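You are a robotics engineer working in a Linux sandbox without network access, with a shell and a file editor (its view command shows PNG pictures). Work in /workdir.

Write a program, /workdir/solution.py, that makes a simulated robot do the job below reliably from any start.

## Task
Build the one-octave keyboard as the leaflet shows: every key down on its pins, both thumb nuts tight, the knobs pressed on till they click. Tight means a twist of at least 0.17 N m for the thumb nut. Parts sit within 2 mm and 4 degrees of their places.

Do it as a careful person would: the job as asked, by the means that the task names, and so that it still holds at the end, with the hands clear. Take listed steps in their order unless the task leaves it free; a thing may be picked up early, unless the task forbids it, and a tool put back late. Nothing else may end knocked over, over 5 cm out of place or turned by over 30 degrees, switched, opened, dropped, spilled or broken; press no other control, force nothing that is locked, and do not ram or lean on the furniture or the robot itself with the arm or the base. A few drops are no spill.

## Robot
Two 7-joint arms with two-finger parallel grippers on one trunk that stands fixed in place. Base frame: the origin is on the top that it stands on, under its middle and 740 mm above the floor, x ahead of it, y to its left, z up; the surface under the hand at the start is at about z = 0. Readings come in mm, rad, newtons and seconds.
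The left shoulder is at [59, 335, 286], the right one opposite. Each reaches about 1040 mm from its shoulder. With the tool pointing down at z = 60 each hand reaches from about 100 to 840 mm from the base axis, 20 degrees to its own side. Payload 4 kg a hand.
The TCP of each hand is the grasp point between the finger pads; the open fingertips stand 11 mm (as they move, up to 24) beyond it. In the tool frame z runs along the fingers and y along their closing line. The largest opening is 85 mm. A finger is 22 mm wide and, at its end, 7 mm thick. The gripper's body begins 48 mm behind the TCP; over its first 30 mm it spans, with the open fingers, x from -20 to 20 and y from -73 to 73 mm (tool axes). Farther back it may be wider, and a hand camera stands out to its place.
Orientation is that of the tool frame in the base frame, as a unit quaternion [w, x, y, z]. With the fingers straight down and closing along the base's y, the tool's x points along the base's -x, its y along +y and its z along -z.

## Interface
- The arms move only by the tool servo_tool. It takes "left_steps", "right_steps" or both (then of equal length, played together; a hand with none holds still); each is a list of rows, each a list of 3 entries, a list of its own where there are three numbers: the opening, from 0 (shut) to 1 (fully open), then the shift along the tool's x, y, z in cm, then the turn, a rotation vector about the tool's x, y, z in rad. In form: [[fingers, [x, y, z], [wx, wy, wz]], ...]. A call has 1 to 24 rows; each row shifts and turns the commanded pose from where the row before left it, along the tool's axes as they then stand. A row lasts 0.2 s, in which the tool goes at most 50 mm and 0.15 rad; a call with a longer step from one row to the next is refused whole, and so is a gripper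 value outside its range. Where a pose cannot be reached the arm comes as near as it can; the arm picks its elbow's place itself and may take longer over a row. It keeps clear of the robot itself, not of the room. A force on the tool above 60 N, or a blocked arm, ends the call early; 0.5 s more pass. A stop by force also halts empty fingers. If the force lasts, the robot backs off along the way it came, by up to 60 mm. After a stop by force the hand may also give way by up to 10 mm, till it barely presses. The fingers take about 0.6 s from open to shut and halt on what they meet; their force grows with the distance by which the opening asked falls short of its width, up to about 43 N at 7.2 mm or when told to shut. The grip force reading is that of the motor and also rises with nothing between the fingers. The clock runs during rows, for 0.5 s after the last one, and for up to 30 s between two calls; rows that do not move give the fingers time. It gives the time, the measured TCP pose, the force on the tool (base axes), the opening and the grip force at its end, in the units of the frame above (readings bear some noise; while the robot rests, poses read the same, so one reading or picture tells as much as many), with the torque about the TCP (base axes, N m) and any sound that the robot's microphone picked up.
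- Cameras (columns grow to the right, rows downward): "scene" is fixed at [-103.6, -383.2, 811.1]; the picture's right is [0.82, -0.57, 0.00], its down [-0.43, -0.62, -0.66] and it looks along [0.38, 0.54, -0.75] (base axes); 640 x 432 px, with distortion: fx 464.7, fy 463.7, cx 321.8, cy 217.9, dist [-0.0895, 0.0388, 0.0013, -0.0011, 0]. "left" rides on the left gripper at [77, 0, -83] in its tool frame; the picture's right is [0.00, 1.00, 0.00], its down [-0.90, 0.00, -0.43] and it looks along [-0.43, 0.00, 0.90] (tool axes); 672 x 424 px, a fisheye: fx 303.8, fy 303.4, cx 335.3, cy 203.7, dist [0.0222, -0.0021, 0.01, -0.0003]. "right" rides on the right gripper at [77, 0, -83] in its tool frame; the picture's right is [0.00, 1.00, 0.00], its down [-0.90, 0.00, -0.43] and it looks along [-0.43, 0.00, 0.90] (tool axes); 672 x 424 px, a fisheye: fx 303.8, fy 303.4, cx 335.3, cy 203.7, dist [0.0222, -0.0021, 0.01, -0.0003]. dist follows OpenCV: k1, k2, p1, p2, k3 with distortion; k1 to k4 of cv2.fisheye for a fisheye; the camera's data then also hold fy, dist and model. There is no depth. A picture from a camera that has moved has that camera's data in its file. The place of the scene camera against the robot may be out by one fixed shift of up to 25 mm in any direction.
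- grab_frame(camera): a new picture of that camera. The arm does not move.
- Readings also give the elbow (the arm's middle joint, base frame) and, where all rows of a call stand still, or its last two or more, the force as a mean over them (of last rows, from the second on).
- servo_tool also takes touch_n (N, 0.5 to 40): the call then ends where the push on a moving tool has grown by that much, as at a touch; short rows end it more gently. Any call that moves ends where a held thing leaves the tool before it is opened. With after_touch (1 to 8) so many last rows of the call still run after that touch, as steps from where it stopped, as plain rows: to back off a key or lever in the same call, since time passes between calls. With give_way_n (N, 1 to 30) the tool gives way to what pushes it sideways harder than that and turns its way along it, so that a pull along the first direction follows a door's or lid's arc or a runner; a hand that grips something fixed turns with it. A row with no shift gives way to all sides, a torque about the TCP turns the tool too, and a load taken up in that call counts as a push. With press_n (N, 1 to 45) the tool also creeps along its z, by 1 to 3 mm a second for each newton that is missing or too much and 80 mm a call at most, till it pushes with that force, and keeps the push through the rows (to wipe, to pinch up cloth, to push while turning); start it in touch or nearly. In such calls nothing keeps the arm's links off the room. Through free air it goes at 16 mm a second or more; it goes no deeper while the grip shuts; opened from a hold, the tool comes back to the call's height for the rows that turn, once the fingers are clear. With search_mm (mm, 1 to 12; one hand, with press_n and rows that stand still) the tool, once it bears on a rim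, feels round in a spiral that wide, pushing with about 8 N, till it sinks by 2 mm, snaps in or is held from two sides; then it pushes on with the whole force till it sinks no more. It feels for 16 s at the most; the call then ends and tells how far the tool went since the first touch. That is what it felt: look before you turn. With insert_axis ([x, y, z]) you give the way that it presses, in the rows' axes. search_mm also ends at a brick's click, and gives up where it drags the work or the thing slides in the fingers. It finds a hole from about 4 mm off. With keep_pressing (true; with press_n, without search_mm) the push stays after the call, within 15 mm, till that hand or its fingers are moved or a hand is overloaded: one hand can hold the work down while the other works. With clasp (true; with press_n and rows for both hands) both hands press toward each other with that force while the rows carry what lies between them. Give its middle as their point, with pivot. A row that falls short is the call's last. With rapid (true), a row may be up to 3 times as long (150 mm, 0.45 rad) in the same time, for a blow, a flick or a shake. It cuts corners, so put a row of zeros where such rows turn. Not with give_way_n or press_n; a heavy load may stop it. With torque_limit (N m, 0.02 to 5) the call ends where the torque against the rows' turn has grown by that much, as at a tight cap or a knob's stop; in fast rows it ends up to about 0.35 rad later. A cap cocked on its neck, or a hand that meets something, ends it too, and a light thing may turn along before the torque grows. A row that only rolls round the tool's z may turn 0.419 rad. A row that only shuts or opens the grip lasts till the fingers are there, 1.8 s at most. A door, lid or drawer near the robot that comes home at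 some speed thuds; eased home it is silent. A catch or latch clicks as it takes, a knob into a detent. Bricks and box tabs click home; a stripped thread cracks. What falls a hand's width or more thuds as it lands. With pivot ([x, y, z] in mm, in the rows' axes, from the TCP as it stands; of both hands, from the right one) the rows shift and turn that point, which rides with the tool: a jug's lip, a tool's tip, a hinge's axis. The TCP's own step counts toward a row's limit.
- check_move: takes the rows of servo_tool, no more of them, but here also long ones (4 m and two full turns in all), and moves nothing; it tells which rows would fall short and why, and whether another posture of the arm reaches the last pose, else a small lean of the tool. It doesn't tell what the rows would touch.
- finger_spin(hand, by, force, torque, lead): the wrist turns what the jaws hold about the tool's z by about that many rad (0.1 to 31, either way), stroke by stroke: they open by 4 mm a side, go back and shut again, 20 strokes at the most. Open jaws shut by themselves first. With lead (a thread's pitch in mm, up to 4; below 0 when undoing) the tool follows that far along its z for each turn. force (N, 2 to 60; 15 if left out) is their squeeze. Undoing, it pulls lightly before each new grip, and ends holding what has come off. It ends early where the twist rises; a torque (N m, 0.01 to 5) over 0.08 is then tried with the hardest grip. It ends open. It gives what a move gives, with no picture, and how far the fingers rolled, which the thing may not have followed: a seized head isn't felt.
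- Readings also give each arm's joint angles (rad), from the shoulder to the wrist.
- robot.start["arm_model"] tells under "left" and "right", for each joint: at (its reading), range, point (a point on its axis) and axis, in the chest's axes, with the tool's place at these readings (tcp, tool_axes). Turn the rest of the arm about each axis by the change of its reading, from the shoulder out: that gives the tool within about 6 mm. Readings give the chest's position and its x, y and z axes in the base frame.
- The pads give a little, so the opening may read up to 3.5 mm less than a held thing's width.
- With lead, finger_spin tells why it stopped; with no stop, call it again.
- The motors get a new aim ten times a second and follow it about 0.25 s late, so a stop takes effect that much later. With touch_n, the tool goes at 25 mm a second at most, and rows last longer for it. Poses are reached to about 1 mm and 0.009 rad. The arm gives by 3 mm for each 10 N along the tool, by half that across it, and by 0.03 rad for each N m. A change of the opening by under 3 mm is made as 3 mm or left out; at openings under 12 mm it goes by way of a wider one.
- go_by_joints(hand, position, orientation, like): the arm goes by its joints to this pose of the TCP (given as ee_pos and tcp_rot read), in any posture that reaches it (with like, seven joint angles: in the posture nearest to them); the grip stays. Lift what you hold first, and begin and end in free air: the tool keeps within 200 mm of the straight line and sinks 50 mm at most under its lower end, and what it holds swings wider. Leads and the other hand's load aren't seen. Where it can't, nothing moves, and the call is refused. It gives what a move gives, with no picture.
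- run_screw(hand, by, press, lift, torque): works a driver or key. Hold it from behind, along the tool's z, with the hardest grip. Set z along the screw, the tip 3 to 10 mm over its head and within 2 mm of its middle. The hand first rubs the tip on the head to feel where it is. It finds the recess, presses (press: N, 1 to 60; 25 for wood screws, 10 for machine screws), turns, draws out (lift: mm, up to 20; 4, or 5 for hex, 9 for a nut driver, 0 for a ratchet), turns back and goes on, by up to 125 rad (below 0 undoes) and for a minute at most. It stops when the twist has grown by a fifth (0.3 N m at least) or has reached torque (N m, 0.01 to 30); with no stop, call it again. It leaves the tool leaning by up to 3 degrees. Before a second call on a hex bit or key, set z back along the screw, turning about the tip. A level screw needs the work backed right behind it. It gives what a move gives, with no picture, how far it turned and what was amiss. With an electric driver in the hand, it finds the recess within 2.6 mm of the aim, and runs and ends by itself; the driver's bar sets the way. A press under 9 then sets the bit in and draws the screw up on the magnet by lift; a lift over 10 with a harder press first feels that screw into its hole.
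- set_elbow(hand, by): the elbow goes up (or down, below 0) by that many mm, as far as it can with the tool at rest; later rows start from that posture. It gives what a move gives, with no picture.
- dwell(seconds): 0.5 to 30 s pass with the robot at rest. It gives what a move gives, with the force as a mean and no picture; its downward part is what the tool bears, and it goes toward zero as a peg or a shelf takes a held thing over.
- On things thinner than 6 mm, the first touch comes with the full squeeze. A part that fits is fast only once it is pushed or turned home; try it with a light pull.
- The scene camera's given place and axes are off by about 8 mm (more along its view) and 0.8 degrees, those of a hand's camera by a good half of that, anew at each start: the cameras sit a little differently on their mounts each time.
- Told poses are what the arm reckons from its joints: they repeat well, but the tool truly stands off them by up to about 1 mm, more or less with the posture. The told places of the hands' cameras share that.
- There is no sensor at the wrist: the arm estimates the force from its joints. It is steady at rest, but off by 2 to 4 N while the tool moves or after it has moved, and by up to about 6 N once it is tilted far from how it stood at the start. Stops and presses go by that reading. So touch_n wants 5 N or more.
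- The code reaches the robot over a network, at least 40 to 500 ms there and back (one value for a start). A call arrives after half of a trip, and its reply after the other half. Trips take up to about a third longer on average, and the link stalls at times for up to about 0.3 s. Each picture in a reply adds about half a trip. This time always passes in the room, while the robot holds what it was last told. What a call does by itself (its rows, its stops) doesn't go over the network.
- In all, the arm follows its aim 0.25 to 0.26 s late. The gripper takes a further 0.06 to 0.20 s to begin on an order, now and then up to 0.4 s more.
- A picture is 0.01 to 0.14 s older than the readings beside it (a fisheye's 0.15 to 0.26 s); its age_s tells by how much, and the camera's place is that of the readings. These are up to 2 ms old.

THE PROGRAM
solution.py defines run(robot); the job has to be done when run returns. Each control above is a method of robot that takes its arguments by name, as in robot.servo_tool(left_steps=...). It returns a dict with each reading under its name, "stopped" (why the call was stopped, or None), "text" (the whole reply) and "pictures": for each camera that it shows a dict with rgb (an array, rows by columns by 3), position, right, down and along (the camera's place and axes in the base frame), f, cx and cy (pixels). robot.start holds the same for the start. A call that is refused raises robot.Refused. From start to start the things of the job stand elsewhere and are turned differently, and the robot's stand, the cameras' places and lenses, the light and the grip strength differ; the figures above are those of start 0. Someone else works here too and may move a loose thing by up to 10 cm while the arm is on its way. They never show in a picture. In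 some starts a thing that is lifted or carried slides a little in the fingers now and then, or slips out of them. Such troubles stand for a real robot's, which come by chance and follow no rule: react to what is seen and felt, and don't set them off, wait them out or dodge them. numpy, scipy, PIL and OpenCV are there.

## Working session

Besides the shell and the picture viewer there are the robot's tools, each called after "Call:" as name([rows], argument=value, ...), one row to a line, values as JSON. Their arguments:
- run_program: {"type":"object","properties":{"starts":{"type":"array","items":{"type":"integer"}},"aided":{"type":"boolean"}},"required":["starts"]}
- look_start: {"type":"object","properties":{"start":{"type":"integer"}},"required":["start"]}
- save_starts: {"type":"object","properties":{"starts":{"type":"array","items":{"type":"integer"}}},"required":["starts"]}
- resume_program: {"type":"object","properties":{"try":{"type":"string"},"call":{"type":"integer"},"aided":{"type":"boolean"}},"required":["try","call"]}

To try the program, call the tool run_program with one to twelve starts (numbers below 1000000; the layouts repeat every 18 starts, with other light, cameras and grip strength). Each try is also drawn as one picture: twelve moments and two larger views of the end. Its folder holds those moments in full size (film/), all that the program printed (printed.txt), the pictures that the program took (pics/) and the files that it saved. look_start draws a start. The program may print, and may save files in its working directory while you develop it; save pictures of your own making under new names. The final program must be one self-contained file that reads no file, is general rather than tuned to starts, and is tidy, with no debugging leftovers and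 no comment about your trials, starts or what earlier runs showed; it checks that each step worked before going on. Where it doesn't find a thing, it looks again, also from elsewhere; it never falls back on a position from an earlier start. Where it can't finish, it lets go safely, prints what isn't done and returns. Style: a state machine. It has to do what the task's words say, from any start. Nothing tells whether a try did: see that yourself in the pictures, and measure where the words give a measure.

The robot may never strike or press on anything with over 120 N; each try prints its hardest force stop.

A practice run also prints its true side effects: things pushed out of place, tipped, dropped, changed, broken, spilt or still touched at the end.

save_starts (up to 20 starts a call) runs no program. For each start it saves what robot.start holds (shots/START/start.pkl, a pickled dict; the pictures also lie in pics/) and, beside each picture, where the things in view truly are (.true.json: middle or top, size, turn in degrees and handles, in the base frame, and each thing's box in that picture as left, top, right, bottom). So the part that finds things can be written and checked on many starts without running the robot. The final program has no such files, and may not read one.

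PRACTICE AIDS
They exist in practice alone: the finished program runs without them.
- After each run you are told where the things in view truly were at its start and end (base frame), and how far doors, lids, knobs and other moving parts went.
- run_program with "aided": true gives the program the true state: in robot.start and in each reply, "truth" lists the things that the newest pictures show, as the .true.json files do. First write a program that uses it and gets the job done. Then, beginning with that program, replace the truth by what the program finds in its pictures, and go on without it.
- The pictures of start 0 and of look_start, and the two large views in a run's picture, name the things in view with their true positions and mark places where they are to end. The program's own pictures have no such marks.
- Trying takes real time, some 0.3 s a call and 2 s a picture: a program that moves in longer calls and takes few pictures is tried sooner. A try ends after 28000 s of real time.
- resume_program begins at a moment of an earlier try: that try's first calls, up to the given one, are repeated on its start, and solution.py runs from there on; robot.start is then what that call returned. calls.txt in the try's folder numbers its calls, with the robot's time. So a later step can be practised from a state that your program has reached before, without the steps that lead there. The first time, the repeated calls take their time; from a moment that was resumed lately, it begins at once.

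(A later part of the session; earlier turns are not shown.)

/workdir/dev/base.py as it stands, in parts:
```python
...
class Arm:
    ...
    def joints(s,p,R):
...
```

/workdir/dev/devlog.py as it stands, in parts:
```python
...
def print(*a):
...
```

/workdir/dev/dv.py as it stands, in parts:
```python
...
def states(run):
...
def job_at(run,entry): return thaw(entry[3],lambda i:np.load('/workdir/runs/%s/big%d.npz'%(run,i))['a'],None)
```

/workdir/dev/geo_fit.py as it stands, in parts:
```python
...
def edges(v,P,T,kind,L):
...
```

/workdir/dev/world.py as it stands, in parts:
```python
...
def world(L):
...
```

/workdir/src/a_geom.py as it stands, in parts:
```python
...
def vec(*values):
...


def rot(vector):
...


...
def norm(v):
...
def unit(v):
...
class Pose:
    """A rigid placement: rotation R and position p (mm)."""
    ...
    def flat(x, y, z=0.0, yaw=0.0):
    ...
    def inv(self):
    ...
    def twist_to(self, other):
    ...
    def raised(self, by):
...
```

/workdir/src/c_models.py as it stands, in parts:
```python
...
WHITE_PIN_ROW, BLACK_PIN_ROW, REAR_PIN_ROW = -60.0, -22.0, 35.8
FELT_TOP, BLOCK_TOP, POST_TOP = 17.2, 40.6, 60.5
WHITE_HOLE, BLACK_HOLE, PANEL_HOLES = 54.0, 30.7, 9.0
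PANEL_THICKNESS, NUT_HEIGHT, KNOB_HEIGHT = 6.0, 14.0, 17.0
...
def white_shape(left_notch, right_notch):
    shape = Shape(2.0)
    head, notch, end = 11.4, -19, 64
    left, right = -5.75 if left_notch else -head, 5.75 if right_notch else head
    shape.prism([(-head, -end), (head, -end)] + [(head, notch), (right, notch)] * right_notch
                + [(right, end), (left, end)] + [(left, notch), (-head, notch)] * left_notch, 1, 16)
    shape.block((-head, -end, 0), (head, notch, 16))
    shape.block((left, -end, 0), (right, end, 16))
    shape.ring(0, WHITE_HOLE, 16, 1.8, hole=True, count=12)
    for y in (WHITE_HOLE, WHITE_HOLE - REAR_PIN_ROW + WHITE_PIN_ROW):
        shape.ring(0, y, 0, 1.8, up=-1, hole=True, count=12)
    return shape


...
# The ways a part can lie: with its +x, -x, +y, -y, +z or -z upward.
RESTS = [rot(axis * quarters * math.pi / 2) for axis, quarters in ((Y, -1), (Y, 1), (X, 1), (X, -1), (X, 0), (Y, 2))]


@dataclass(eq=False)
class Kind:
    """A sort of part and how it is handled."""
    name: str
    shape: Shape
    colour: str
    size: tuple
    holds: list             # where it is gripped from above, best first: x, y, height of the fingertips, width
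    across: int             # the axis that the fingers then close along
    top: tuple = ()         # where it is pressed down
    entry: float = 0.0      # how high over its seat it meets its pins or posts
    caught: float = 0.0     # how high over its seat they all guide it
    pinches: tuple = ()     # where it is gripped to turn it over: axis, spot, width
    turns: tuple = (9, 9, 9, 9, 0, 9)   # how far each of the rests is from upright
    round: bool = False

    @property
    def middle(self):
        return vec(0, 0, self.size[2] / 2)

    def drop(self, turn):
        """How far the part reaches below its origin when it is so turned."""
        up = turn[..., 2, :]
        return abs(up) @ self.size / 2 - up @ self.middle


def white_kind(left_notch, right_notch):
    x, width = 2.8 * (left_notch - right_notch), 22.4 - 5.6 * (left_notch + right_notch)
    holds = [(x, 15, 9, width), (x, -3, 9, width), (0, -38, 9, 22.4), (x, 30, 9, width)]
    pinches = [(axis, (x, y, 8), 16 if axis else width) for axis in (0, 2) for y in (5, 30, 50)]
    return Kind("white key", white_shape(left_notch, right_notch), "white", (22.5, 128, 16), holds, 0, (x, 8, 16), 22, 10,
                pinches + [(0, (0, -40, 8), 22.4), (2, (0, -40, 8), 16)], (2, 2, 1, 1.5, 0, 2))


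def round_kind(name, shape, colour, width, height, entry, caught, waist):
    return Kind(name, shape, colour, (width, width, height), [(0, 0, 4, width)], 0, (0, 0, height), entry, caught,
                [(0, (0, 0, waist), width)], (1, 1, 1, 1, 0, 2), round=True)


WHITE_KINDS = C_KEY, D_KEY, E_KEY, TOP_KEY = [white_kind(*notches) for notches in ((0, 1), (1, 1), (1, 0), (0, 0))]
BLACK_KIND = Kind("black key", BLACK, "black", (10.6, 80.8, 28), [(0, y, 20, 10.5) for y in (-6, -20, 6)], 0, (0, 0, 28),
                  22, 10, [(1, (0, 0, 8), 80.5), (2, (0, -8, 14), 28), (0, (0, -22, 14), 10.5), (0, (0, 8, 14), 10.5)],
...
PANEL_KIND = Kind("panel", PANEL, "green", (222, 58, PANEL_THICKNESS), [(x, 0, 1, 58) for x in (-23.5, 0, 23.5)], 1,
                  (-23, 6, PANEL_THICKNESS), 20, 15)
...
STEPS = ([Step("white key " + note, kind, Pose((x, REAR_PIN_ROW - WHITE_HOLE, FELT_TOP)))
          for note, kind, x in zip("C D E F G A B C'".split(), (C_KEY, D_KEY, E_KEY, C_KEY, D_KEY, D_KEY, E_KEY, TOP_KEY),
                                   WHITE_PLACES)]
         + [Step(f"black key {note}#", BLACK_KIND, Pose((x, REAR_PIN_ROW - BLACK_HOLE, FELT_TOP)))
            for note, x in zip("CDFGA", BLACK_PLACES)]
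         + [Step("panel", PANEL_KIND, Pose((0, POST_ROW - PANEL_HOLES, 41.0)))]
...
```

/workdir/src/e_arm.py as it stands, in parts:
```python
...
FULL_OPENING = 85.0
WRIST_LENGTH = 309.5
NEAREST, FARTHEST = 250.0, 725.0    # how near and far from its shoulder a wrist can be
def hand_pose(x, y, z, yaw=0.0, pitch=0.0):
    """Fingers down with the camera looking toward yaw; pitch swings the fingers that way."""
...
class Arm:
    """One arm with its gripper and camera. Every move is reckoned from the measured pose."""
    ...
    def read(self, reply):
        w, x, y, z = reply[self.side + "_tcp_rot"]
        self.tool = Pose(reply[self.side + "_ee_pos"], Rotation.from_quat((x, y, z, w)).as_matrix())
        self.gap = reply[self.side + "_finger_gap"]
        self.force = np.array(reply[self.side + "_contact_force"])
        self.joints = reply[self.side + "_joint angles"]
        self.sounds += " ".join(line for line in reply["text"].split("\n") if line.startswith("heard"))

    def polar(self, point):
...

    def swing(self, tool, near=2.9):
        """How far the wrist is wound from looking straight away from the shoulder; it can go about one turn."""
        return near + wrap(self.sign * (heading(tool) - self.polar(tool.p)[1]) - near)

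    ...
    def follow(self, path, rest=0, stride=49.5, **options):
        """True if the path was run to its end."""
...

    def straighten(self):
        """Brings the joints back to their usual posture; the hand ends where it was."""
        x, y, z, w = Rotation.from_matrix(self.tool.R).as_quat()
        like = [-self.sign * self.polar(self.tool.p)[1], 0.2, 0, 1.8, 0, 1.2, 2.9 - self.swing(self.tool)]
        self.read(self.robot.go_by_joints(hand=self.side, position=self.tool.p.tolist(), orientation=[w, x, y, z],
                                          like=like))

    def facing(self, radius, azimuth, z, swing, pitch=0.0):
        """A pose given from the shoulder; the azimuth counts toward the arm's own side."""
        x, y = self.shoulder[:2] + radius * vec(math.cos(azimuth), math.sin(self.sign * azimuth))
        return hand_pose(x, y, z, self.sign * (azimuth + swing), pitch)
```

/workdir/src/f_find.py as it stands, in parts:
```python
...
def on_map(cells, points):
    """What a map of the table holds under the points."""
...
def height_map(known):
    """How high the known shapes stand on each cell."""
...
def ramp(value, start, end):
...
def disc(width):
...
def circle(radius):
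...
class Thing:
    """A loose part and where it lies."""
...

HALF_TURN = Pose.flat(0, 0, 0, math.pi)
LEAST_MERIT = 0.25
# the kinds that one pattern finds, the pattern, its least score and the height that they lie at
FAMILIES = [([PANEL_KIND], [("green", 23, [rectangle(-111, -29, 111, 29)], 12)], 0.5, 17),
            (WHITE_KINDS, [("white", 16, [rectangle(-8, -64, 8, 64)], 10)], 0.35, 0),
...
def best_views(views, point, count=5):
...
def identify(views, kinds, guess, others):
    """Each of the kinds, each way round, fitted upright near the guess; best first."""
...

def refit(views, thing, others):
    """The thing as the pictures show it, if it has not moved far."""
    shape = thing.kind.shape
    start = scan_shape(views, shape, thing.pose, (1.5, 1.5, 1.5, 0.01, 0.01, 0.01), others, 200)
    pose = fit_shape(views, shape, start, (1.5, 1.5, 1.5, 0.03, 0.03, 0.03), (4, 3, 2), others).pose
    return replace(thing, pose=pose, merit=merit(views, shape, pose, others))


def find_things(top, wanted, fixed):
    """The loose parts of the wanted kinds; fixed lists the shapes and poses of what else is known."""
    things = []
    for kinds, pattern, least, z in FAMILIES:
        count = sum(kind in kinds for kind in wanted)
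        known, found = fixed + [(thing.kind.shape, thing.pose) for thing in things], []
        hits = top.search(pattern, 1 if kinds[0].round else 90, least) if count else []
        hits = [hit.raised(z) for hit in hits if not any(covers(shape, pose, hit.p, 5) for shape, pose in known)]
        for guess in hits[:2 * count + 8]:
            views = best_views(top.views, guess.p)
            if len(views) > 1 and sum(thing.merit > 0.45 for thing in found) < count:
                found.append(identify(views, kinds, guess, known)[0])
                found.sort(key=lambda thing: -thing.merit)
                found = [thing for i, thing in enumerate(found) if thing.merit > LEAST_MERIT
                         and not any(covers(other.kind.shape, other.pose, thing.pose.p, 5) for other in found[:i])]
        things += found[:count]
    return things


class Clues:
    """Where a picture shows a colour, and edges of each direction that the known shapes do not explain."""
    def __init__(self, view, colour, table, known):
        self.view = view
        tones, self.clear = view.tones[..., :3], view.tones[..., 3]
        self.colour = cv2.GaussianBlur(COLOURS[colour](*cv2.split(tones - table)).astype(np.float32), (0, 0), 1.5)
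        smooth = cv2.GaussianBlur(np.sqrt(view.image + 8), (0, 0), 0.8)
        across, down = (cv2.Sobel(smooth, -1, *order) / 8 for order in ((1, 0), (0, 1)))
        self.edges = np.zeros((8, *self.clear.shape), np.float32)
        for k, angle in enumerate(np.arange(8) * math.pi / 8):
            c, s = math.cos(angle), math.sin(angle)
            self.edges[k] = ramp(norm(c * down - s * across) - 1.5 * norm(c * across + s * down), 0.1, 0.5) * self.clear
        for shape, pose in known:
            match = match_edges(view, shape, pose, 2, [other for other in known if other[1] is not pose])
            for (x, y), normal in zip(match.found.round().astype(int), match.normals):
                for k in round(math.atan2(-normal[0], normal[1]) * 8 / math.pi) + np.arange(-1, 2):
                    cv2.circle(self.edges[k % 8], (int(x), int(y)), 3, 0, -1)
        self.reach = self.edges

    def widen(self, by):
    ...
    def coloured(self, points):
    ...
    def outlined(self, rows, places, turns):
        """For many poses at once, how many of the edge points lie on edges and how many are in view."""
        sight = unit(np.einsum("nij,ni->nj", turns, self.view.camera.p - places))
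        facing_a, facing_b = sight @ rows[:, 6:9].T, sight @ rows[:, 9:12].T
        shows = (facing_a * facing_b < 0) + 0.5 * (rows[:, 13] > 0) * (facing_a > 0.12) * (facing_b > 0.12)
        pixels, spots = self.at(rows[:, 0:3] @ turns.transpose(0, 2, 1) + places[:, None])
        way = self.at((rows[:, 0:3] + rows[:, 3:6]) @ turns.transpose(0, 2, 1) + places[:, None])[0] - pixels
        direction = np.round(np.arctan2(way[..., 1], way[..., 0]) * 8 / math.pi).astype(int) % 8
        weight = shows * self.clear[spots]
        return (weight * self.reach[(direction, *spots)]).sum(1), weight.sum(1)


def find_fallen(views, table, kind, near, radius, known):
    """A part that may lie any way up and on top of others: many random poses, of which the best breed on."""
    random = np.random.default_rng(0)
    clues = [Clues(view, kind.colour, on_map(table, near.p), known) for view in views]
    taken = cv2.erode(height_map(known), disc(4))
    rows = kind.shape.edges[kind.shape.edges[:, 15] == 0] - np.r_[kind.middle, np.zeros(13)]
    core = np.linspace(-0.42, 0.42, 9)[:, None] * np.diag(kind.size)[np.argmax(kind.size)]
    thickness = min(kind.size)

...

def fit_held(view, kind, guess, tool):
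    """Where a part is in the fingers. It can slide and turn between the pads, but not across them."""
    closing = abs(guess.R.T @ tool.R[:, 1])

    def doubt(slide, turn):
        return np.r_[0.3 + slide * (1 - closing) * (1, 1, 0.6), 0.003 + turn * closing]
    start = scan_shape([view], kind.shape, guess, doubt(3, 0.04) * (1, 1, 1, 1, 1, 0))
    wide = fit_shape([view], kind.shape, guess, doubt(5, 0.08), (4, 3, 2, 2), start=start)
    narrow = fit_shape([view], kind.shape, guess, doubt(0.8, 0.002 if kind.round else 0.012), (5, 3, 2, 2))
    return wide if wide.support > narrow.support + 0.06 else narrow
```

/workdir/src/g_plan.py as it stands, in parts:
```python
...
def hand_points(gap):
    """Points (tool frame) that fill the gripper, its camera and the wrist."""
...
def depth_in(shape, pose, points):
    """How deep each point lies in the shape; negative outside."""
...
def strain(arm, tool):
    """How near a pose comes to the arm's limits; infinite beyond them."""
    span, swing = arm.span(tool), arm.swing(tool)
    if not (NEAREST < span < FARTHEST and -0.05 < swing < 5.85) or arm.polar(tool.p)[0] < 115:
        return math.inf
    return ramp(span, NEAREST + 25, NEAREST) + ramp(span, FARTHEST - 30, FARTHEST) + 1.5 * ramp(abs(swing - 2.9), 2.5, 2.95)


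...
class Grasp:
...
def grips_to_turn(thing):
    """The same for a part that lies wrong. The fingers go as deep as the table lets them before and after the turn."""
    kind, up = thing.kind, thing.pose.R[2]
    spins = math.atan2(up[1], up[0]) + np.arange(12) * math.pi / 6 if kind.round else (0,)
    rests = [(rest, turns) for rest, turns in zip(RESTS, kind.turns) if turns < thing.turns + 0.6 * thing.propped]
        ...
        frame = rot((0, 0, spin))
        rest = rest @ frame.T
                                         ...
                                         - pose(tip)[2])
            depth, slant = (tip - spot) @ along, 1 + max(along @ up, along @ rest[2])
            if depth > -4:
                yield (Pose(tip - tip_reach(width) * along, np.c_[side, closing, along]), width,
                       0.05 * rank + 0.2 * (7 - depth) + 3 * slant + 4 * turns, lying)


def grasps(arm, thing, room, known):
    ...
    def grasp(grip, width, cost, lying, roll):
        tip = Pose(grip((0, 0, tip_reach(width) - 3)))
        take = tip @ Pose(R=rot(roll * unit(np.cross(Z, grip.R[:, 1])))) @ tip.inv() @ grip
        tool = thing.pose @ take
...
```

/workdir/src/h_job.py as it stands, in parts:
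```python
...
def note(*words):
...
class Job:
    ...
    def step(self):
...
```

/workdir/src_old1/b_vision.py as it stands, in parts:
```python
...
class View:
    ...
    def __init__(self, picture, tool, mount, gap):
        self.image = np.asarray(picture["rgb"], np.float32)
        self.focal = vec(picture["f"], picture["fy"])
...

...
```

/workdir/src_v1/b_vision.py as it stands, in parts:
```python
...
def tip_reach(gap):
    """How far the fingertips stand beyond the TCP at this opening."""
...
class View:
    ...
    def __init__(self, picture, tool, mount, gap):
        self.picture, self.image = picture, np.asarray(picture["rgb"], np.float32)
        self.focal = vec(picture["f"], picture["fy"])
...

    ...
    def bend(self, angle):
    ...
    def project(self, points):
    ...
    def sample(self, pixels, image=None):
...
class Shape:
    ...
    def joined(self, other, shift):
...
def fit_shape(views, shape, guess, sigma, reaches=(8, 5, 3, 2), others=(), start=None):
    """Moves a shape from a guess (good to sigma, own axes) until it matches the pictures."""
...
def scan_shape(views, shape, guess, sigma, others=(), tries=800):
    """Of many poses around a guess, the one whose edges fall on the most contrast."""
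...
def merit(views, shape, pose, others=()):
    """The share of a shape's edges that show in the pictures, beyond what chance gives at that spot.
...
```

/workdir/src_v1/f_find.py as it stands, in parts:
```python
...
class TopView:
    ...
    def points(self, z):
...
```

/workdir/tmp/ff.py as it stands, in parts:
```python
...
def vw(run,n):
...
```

View /workdir/tmp/a.png

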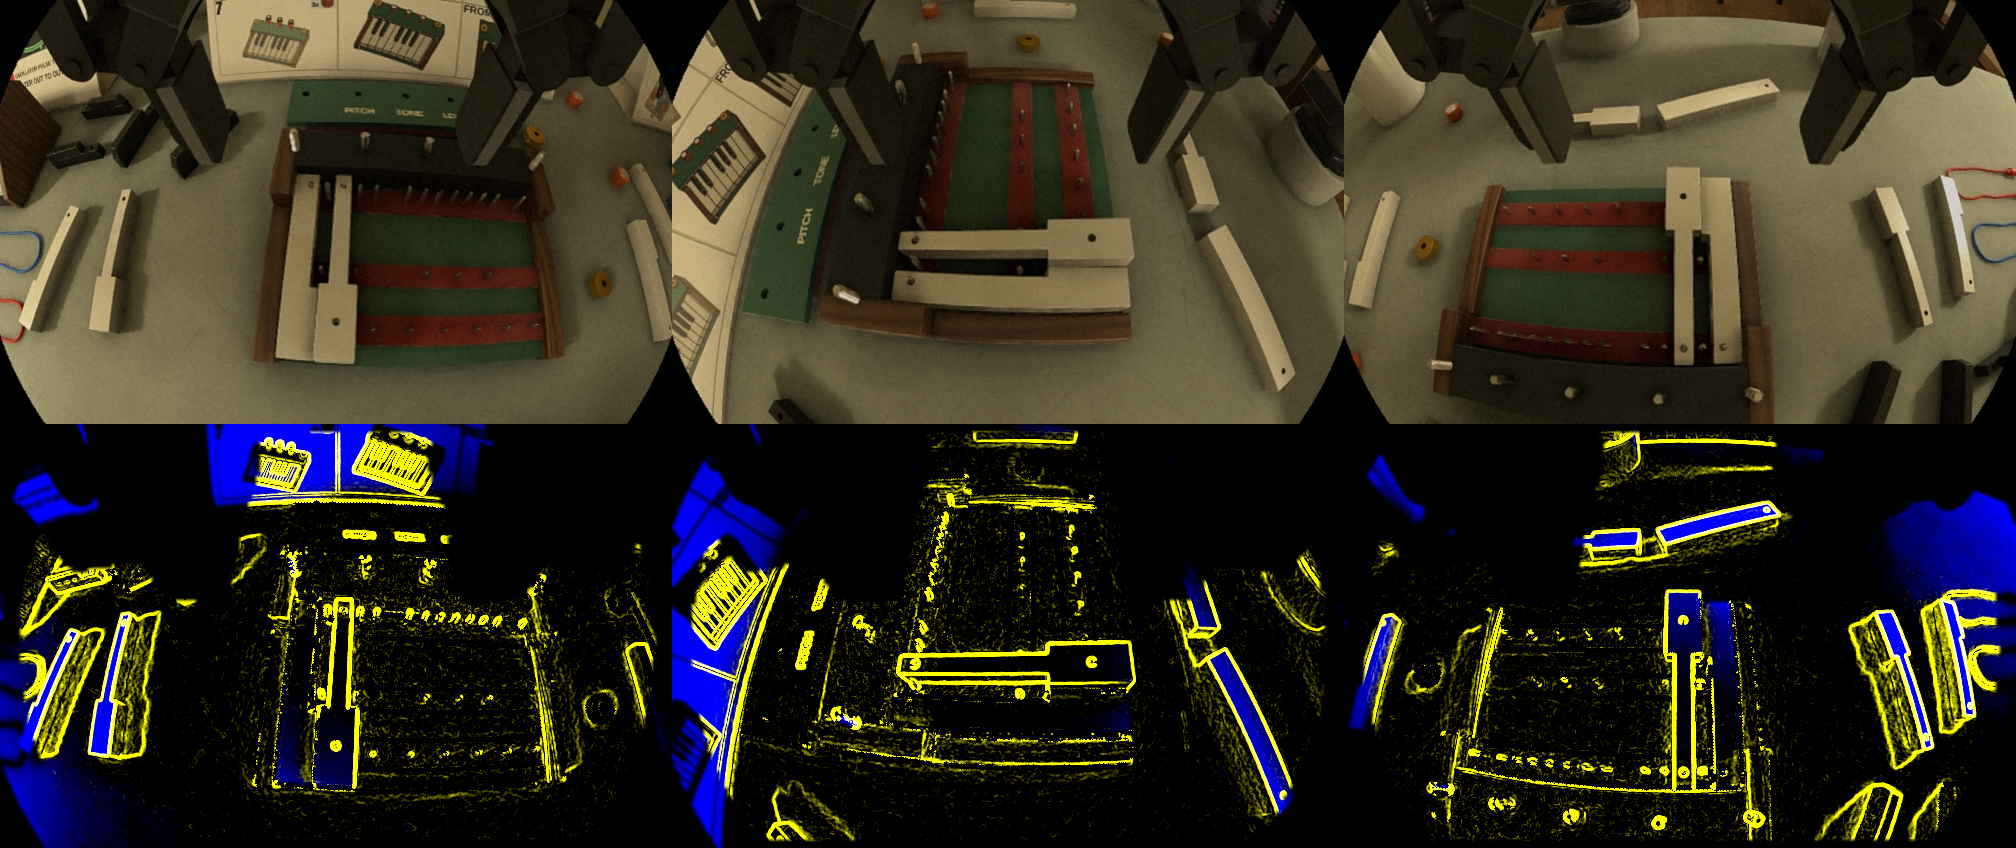

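```bash
cd /workdir && cat > tmp/chk.py <<'EOF'
exec(open('/workdir/tmp/ff.py').read().split("if __name__")[0])
from collections import defaultdict
R=defaultdict(list)
def pres(V,kind,seat,others):
    tilt=0.001 if kind.round else 0.008
    pose=fit_shape(V,kind.shape,seat,(0.6,0.6,1,tilt,tilt,0.005),(3,2,2),others).pose
    return merit(V,kind.shape,pose,others)
for s in (6,10,11):
    run='013_start%d'%s; S=states(run)
    for a,b in zip(S,S[1:]):
        if a[2] in('check','approach') and b[1]>a[1]:
            job=job_at(run,a); V=[vw(run,a[1])]; k=job.step.kind
            if a[2]=='check':
                R[k.name,'+'].append(pres(V,k,job.case@job.grasp.seat,[(job.built,job.case)]))
                built=job.built.joined(k.shape,job.step.seat.p)
                for st in STEPS[len(job.done)+1:][:2]:
                    R[st.kind.name,'-'].append(pres(V,st.kind,job.case@st.seat,[(built,job.case)]))
for k in sorted(R): print(k,np.sort(R[k]).round(2))
EOF
python tmp/chk.py
```

```text
('black key', '+') [0.3  0.38 0.38 0.39 0.4  0.43 0.43 0.43 0.49 0.51 0.54 0.55 0.57 0.58 0.6 ]
('black key', '-') [-0.13 -0.04 -0.02 -0.01  0.01  0.02  0.05  0.06  0.06  0.07  0.1   0.1   0.11  0.12  0.13  0.15  0.16  0.18  0.18  0.21  0.21  0.23  0.27  0.28  0.29  0.3   0.31  0.32
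  0.36  0.37  0.38  0.4 ]
('knob', '+') [0.72 0.72 0.72 0.72 0.74 0.74]
('knob', '-') [-0.12 -0.08 -0.08 -0.06 -0.03 -0.03 -0.03 -0.02  0.    0.    0.    0.04]
('panel', '+') [0.6  0.72]
('panel', '-') [-0.01  0.07  0.07  0.2   0.21]
('thumb nut', '+') [0.49 0.5  0.63 0.63]
('thumb nut', '-') [0.   0.02 0.03 0.04 0.04 0.04 0.07 0.12]
('white key', '+') [0.64 0.66 0.67 0.7  0.7  0.71 0.71 0.72 0.72 0.72 0.74 0.74 0.75 0.76 0.76 0.76 0.76 0.77 0.78 0.79 0.79 0.8  0.81 0.84]
('white key', '-') [-0.1  -0.07 -0.05 -0.04 -0.03 -0.01  0.01  0.04  0.04  0.04  0.05  0.06  0.06  0.07  0.07  0.07  0.07  0.08  0.08  0.09  0.09  0.1   0.1   0.1   0.11  0.11  0.12  0.12
  0.14  0.15  0.15  0.16  0.19  0.24  0.25  0.28  0.28  0.29  0.31]
```

```bash
cd /workdir && python - <<'EOF'
def sub(p,*pairs):
    s=open(p).read()
    for a,b in pairs:
        if isinstance(a,tuple):
            i=s.index(a[0]); j=s.index(a[1],i) if a[1] else len(s); s=s[:i]+b+s[j:]
        else:
            assert s.count(a)==1,(p,a,s.count(a)); s=s.replace(a,b)
    open(p,'w').write(s)
open('dev/ed.py','w').write('''def sub(p,*pairs):
    p='/workdir/src/'+p; s=open(p).read()
    for a,b in pairs:
        if isinstance(a,tuple):
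            i=s.index(a[0]); j=s.index(a[1],i) if a[1] else len(s); s=s[:i]+b+s[j:]
        else:
            assert s.count(a)==1,(p,a,s.count(a)); s=s.replace(a,b)
    open(p,'w').write(s)
''')
sub('src/b_vision.py',
 ('self.picture, self.image = picture, np.asarray(picture["rgb"], np.float32)','self.image = np.asarray(picture["rgb"], np.float32)'))
sub('src/c_models.py',
 ('WHITE_HOLE, BLACK_HOLE, PANEL_HOLES = 54.0, 30.7, 9.0','WHITE_HOLE, HEAD_HOLE, BLACK_HOLE, PANEL_HOLES = 54.0, -41.8, 30.7, 9.0'),
 ('for y in (WHITE_HOLE, WHITE_HOLE - REAR_PIN_ROW + WHITE_PIN_ROW):','for y in (WHITE_HOLE, HEAD_HOLE):'),
 ('turns: tuple = (9, 9, 9, 9, 0, 9)   # how far each of the rests is from upright','turns: tuple = (NEVER,) * 4 + (0, NEVER)    # how far each of the rests is from upright'),
 ('(X, 0), (Y, 2))]\n','(X, 0), (Y, 2))]\nNEVER = 9\n'))
sub('src/f_find.py',
 (('    @property\n    def turns','HALF_TURN ='),'''    @property
    def turns(self):
        """How far it is from upright."""
        return self.kind.turns[np.argmax([rest[2] @ self.pose.R[2] for rest in RESTS])]

    @property
    def level(self):
        """Which of its directions is upward when it rests on a flat."""
        up = self.pose.R[2]
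        if self.kind.round and abs(up[2]) < 0.7:
            return unit(up * (1, 1, 0))
        return max((rest[2] for rest in RESTS), key=lambda way: way @ up)

    @property
    def propped(self):
        """Whether it leans or lies on something else."""
        height = self.pose.p[2] - self.kind.drop(self.pose.R) - STAND_HEIGHT * (self.kind is PANEL_KIND)
        return self.level @ self.pose.R[2] < math.cos(0.1) or height > 6

    def turned(self, turn):
        """The same, turned about its middle."""
        return replace(self, pose=self.pose @ Pose(self.kind.middle, turn) @ Pose(-self.kind.middle))


'''),
 ('LEAST_MERIT = 0.25\n','LEAST_MERIT = 0.25\nSTAND_HEIGHT = 17.0\n'),
 ('12)], 0.5, 17),','12)], 0.5, STAND_HEIGHT),'),
 (('def refit(','def find_things'),'''def refit(views, thing, others, free=False):
    """The thing as the pictures show it, if it has not moved far. Unless it is free to tilt, it stays on its flat."""
    shape, up = thing.kind.shape, abs(thing.level)
    doubt = vec(1.5, 1.5, 1.5, 0.03, 0.03, 0.03) if free or thing.propped else np.r_[2 - 1.3 * up, 0.003 + 0.03 * up]
    start = scan_shape(views, shape, thing.pose, doubt * (1, 1, 1, 0.4, 0.4, 0.4), others, 200)
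    pose = fit_shape(views, shape, start, doubt, (4, 3, 2), others).pose
    return replace(thing, pose=pose, merit=merit(views, shape, pose, others))


def right_side_up(views, thing):
    """A white key turned over looks like its mirror image, but for the hole under its head."""
    def hole_shows(z, outward):
        spot, contrasts = vec(0, HEAD_HOLE, z), []
        for view in best_views(views, thing.pose(spot)):
            if outward * unit(thing.pose.inv()(view.camera.p) - spot)[2] > 0.3:
                inner, outer = (view.sample(view.project(thing.pose(spot + np.c_[ring, np.zeros(len(ring))])), view.tones)
                                for ring in (np.vstack([circle(0.7), circle(2)]), circle(6)))
                contrasts.append(outer[:, 2].min() - inner[:, 2].min() - 0.25)
        return max(contrasts, default=0)
    if thing.kind in WHITE_KINDS and hole_shows(thing.kind.size[2], 1) > hole_shows(0, -1):
        return replace(thing.turned(RESTS[5]), kind={C_KEY: E_KEY, E_KEY: C_KEY}.get(thing.kind, thing.kind))
    return thing


def on_seat(views, kind, seat, others):
    """Whether the pictures show the part there."""
    tilt = 0.001 if kind.round else 0.008
    pose = fit_shape(views, kind.shape, seat, (0.6, 0.6, 1, tilt, tilt, 0.005), (3, 2, 2), others).pose
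    note("checked", seat.twist_to(pose), merit(views, kind.shape, pose, others))
    return merit(views, kind.shape, pose, others) > 0.8 * LEAST_MERIT


'''),
 ('found.append(identify(views, kinds, guess, known)[0])','found.append(right_side_up(views, identify(views, kinds, guess, known)[0]))'),
 ('''        self.edges = np.zeros((8, *self.clear.shape), np.float32)
''','''        self.edges = np.zeros((8, *self.clear.shape), np.uint8)
'''),
 ('self.edges[k] = ramp(norm(c * down - s * across) - 1.5 * norm(c * across + s * down), 0.1, 0.5) * self.clear',
  'step = norm(c * down - s * across) - 1.5 * norm(c * across + s * down)\n            self.edges[k] = 255 * ramp(step, 0.1, 0.5) * self.clear'),
 ('return (weight * self.reach[(direction, *spots)]).sum(1), weight.sum(1)','return (weight * self.reach[(direction, *spots)]).sum(1) / 255, weight.sum(1)'),
 (('def find_fallen','def fit_held'),'''def find_fallen(top, kind, near, radius, known):
    """A part that may lie any way up and on top of others: many random poses, of which the best breed on."""
    random, views = np.random.default_rng(0), top.views
    clues = [Clues(view, kind.colour, on_map(top.table, near.p), known) for view in views]
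    taken = cv2.erode(height_map(known), disc(4))
    rows = kind.shape.edges[kind.shape.edges[:, 15] == 0] - np.r_[kind.middle, np.zeros(13)]
    core = np.linspace(-0.42, 0.42, 9)[:, None] * np.diag(kind.size)[np.argmax(kind.size)]

    def share(parts, doubt):
        shown, count = sum(map(np.array, parts))
        return shown / (count + doubt)

    def colour(points):
        free = ramp(points[..., 2] - on_map(taken, points), -4, 0)
        return share((clue.coloured(points + 0.3 * min(kind.size) * Z) for clue in clues), 0.5) * free - 0.5 * (1 - free)

    def score(some, places, turns):
        return (0.5 * colour(core @ turns.transpose(0, 2, 1) + places[:, None]).mean(1)
                + share((clue.outlined(some, places, turns) for clue in clues), 20))

    def jolts(count, size):
        return Rotation.from_rotvec(random.normal(size=(count, 3)) * size).as_matrix()
    spots = random.uniform((-radius, -radius, 3), (radius, radius, 70), (120000, 3)) + near.p * (1, 1, 0)
    weight = np.maximum(colour(spots), 0) ** 3 * np.exp(-1.5 * (norm((spots - near.p)[:, :2]) / radius) ** 2) + 1e-9
    count, odds = 16000, vec(10, 10, 1, 1, 18, 10) * (vec(*kind.turns) < NEVER)
    places = spots[random.choice(len(spots), count, p=weight / weight.sum())]
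    turns = (jolts(count, random.choice((0.02, 0.2), (count, 1))) @ jolts(count, (0, 0, 9))
             @ np.array(RESTS)[random.choice(6, count, p=odds / odds.sum())])
    places[:500], turns[:500] = near(kind.middle) + random.normal(size=(500, 3)) * 4, jolts(500, 0.05) @ near.R
    for widening, shift in ((4, 6), (4, 5), (3, 4), (3, 4), (2, 3), (2, 2), (2, 2), (1, 1.5), (1, 1), (1, 0)):
        for clue in clues:
            clue.widen(widening)
        places[:, 2] = np.maximum(places[:, 2], kind.drop(turns) + turns[:, 2] @ kind.middle - 3 * kind.round)
        some = rows[random.permutation(len(rows))[:90]]
        order = np.argsort(-np.concatenate([score(some, places[i:i + 1000], turns[i:i + 1000])
                                            for i in range(0, len(places), 1000)]))
        groups = np.c_[places[order, :2] // 16, turns[order, 2] // 1.01, turns[order, 0, 1] > 0].astype(int)
        best = order[np.sort(np.unique(groups, axis=0, return_index=True)[1])[:100 if shift else 6]]
        parents = np.repeat(best, 25 if shift else 1)
        size = shift * random.uniform(size=(len(parents), 1)) * (np.arange(len(parents))[:, None] % 25 > 0)
        places = places[parents] + random.normal(size=(len(parents), 3)) * size
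        turns = turns[parents] @ jolts(len(parents), size / np.maximum(max(kind.size) / 2 - vec(*kind.size) / 2, 15))

    def fitted(thing):
        thing = refit(views, refit(views, thing, known, True), known, True)
        if not thing.propped:
            thing = refit(views, thing.turned(rot(np.cross(thing.level, thing.pose.R[2]))), known)
        thing.merit *= ramp(colour(thing.pose(core + kind.middle)).mean(), -0.1, 0.2) * (thing.turns < NEVER)
        return thing
    found = [fitted(Thing(kind, Pose(place - turn @ kind.middle, turn))) for place, turn in zip(places, turns)]
    leader = max(found, key=lambda thing: thing.merit)
    found += [fitted(leader.turned(rest @ flip.R)) for rest, flip in product(RESTS, (Pose(), HALF_TURN))
              if kind.round or abs(rest[1, 1]) > 0.9]
    return right_side_up(views, max(found, key=lambda thing: thing.merit))


'''))
sub('src/e_arm.py',
 ('WRIST_LENGTH = 309.5','UPPER_ARM, FOREARM, WRIST_LENGTH = 420.0, 314.0, 309.5'),
 ('''        self.joints = reply[self.side + "_joint angles"]
''','''        self.joints, self.elbow = reply[self.side + "_joint angles"], vec(*reply[self.side + "_elbow"])
'''),
 ('''    def swing(self, tool, near=2.9):''','''    def bend(self, tool):
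        """The angle from the forearm down to the fingers. The wrist flips over if it passes zero."""
        out, span = unit(np.r_[tool.p[:2] - self.shoulder[:2], 0]), self.span(tool)
        wrist = tool((0, 0, -WRIST_LENGTH)) - self.shoulder
        fold = math.acos(np.clip((span ** 2 + FOREARM ** 2 - UPPER_ARM ** 2) / (2 * span * FOREARM), -1, 1))
        return math.atan2(wrist[2], wrist @ out) - fold - math.atan2(tool.R[2, 2], tool.R[:, 2] @ out)

    @property
    def flipped(self):
        return self.joints[5] < -0.1 or abs(self.joints[4]) > 1.6

    def swing(self, tool, near=2.9):'''),
 (('    def straighten(self):','    def facing'),'''    def straighten(self):
        """Brings the joints back to their usual posture; the hand ends where it was.

        A flipped wrist is first stretched in line with the forearm, where it can roll back on the spot.
        """
        home, way = self.tool, []
        x, y, z, w = Rotation.from_matrix(home.R).as_quat()
        like = [-self.sign * self.polar(home.p)[1], 0.2, 0, 1.8, 0, 1.2, 2.9 - self.swing(home)]
        if self.flipped:
            wrist = Pose(home((0, 0, -WRIST_LENGTH)))
            forearm = unit(wrist.p - self.elbow)
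            turn = unit(np.cross(home.R[:, 2], forearm)) * (math.acos(home.R[:, 2] @ forearm) - 0.2)
            way = [wrist @ Pose(R=rot(share * turn)) @ wrist.inv() @ home for share in np.linspace(0, 1, 14)]
            self.follow(way[1:])
        try:
            self.read(self.robot.go_by_joints(hand=self.side, position=home.p.tolist(), orientation=[w, x, y, z], like=like))
        except self.robot.Refused:
            if way:
                self.follow(way[-2::-1])

'''))
sub('src/g_plan.py',
 ('''    return ramp(span, NEAREST + 25, NEAREST) + ramp(span, FARTHEST - 30, FARTHEST) + 1.5 * ramp(abs(swing - 2.9), 2.5, 2.95)
''','''    return (ramp(span, NEAREST + 25, NEAREST) + ramp(span, FARTHEST - 30, FARTHEST)
            + 1.5 * ramp(abs(swing - 2.9), 2.5, 2.95) + 5 * ramp(arm.bend(tool), 0.2, -0.1))
'''),
 ('''            depth, slant = (tip - spot) @ along, 1 + max(along @ up, along @ rest[2])
            if depth > -4:
                yield (Pose(tip - tip_reach(width) * along, np.c_[side, closing, along]), width,
                       0.05 * rank + 0.2 * (7 - depth) + 3 * slant + 4 * turns, lying)
''','''            grip = Pose(tip - tip_reach(width) * along, np.c_[side, closing, along])
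            depth, slant = (tip - spot) @ along, 1 + max(along @ up, along @ rest[2])
            if depth > -4 and depth_in(kind.shape, Pose(), grip(hand_points(width + 1))).max() < 0:
                yield grip, width, 0.05 * rank + 0.2 * (7 - depth) + 3 * slant + 4 * turns, lying
'''),
 ('''        tip = Pose(grip((0, 0, tip_reach(width) - 3)))
''','''        if upright:
            grip = grip.raised(np.clip(1.5 - (thing.pose @ grip)(hand_points(width))[:, 2].min(), 0, 3))
        tip = Pose(grip((0, 0, tip_reach(width) - 3)))
'''))
EOF
python - <<'EOF'
exec(open('/workdir/dev/world.py').read())
import re
arm=Arm(FakeRobot,'right')
for p,pitch,yaw in (((444.5,-119,329.6),0,0),((186.8,106.4,43.1),0,0),((392.8,-22.3,95.3),0,0),((501,-156,29),0.75,0.52),((290,-330,60),0,0)):
    print(arm.bend(hand_pose(*p,yaw,pitch)))
EOF
grep -m1 "#354 " runs/013_start11/log.txt
```

```text
1.4209213510933836
0.625352398866148
0.7589405862418569
-0.8923848003741228
0.2312863137546617
#354 r 1 rows  t=583.2 [186.8, 106.5, 43.1] F [0.4, -1.2, 1.0] gap 10.8/41 J [ 0.9  0.8 -0.6  1.8  0.6  0.7  0.5] 
```

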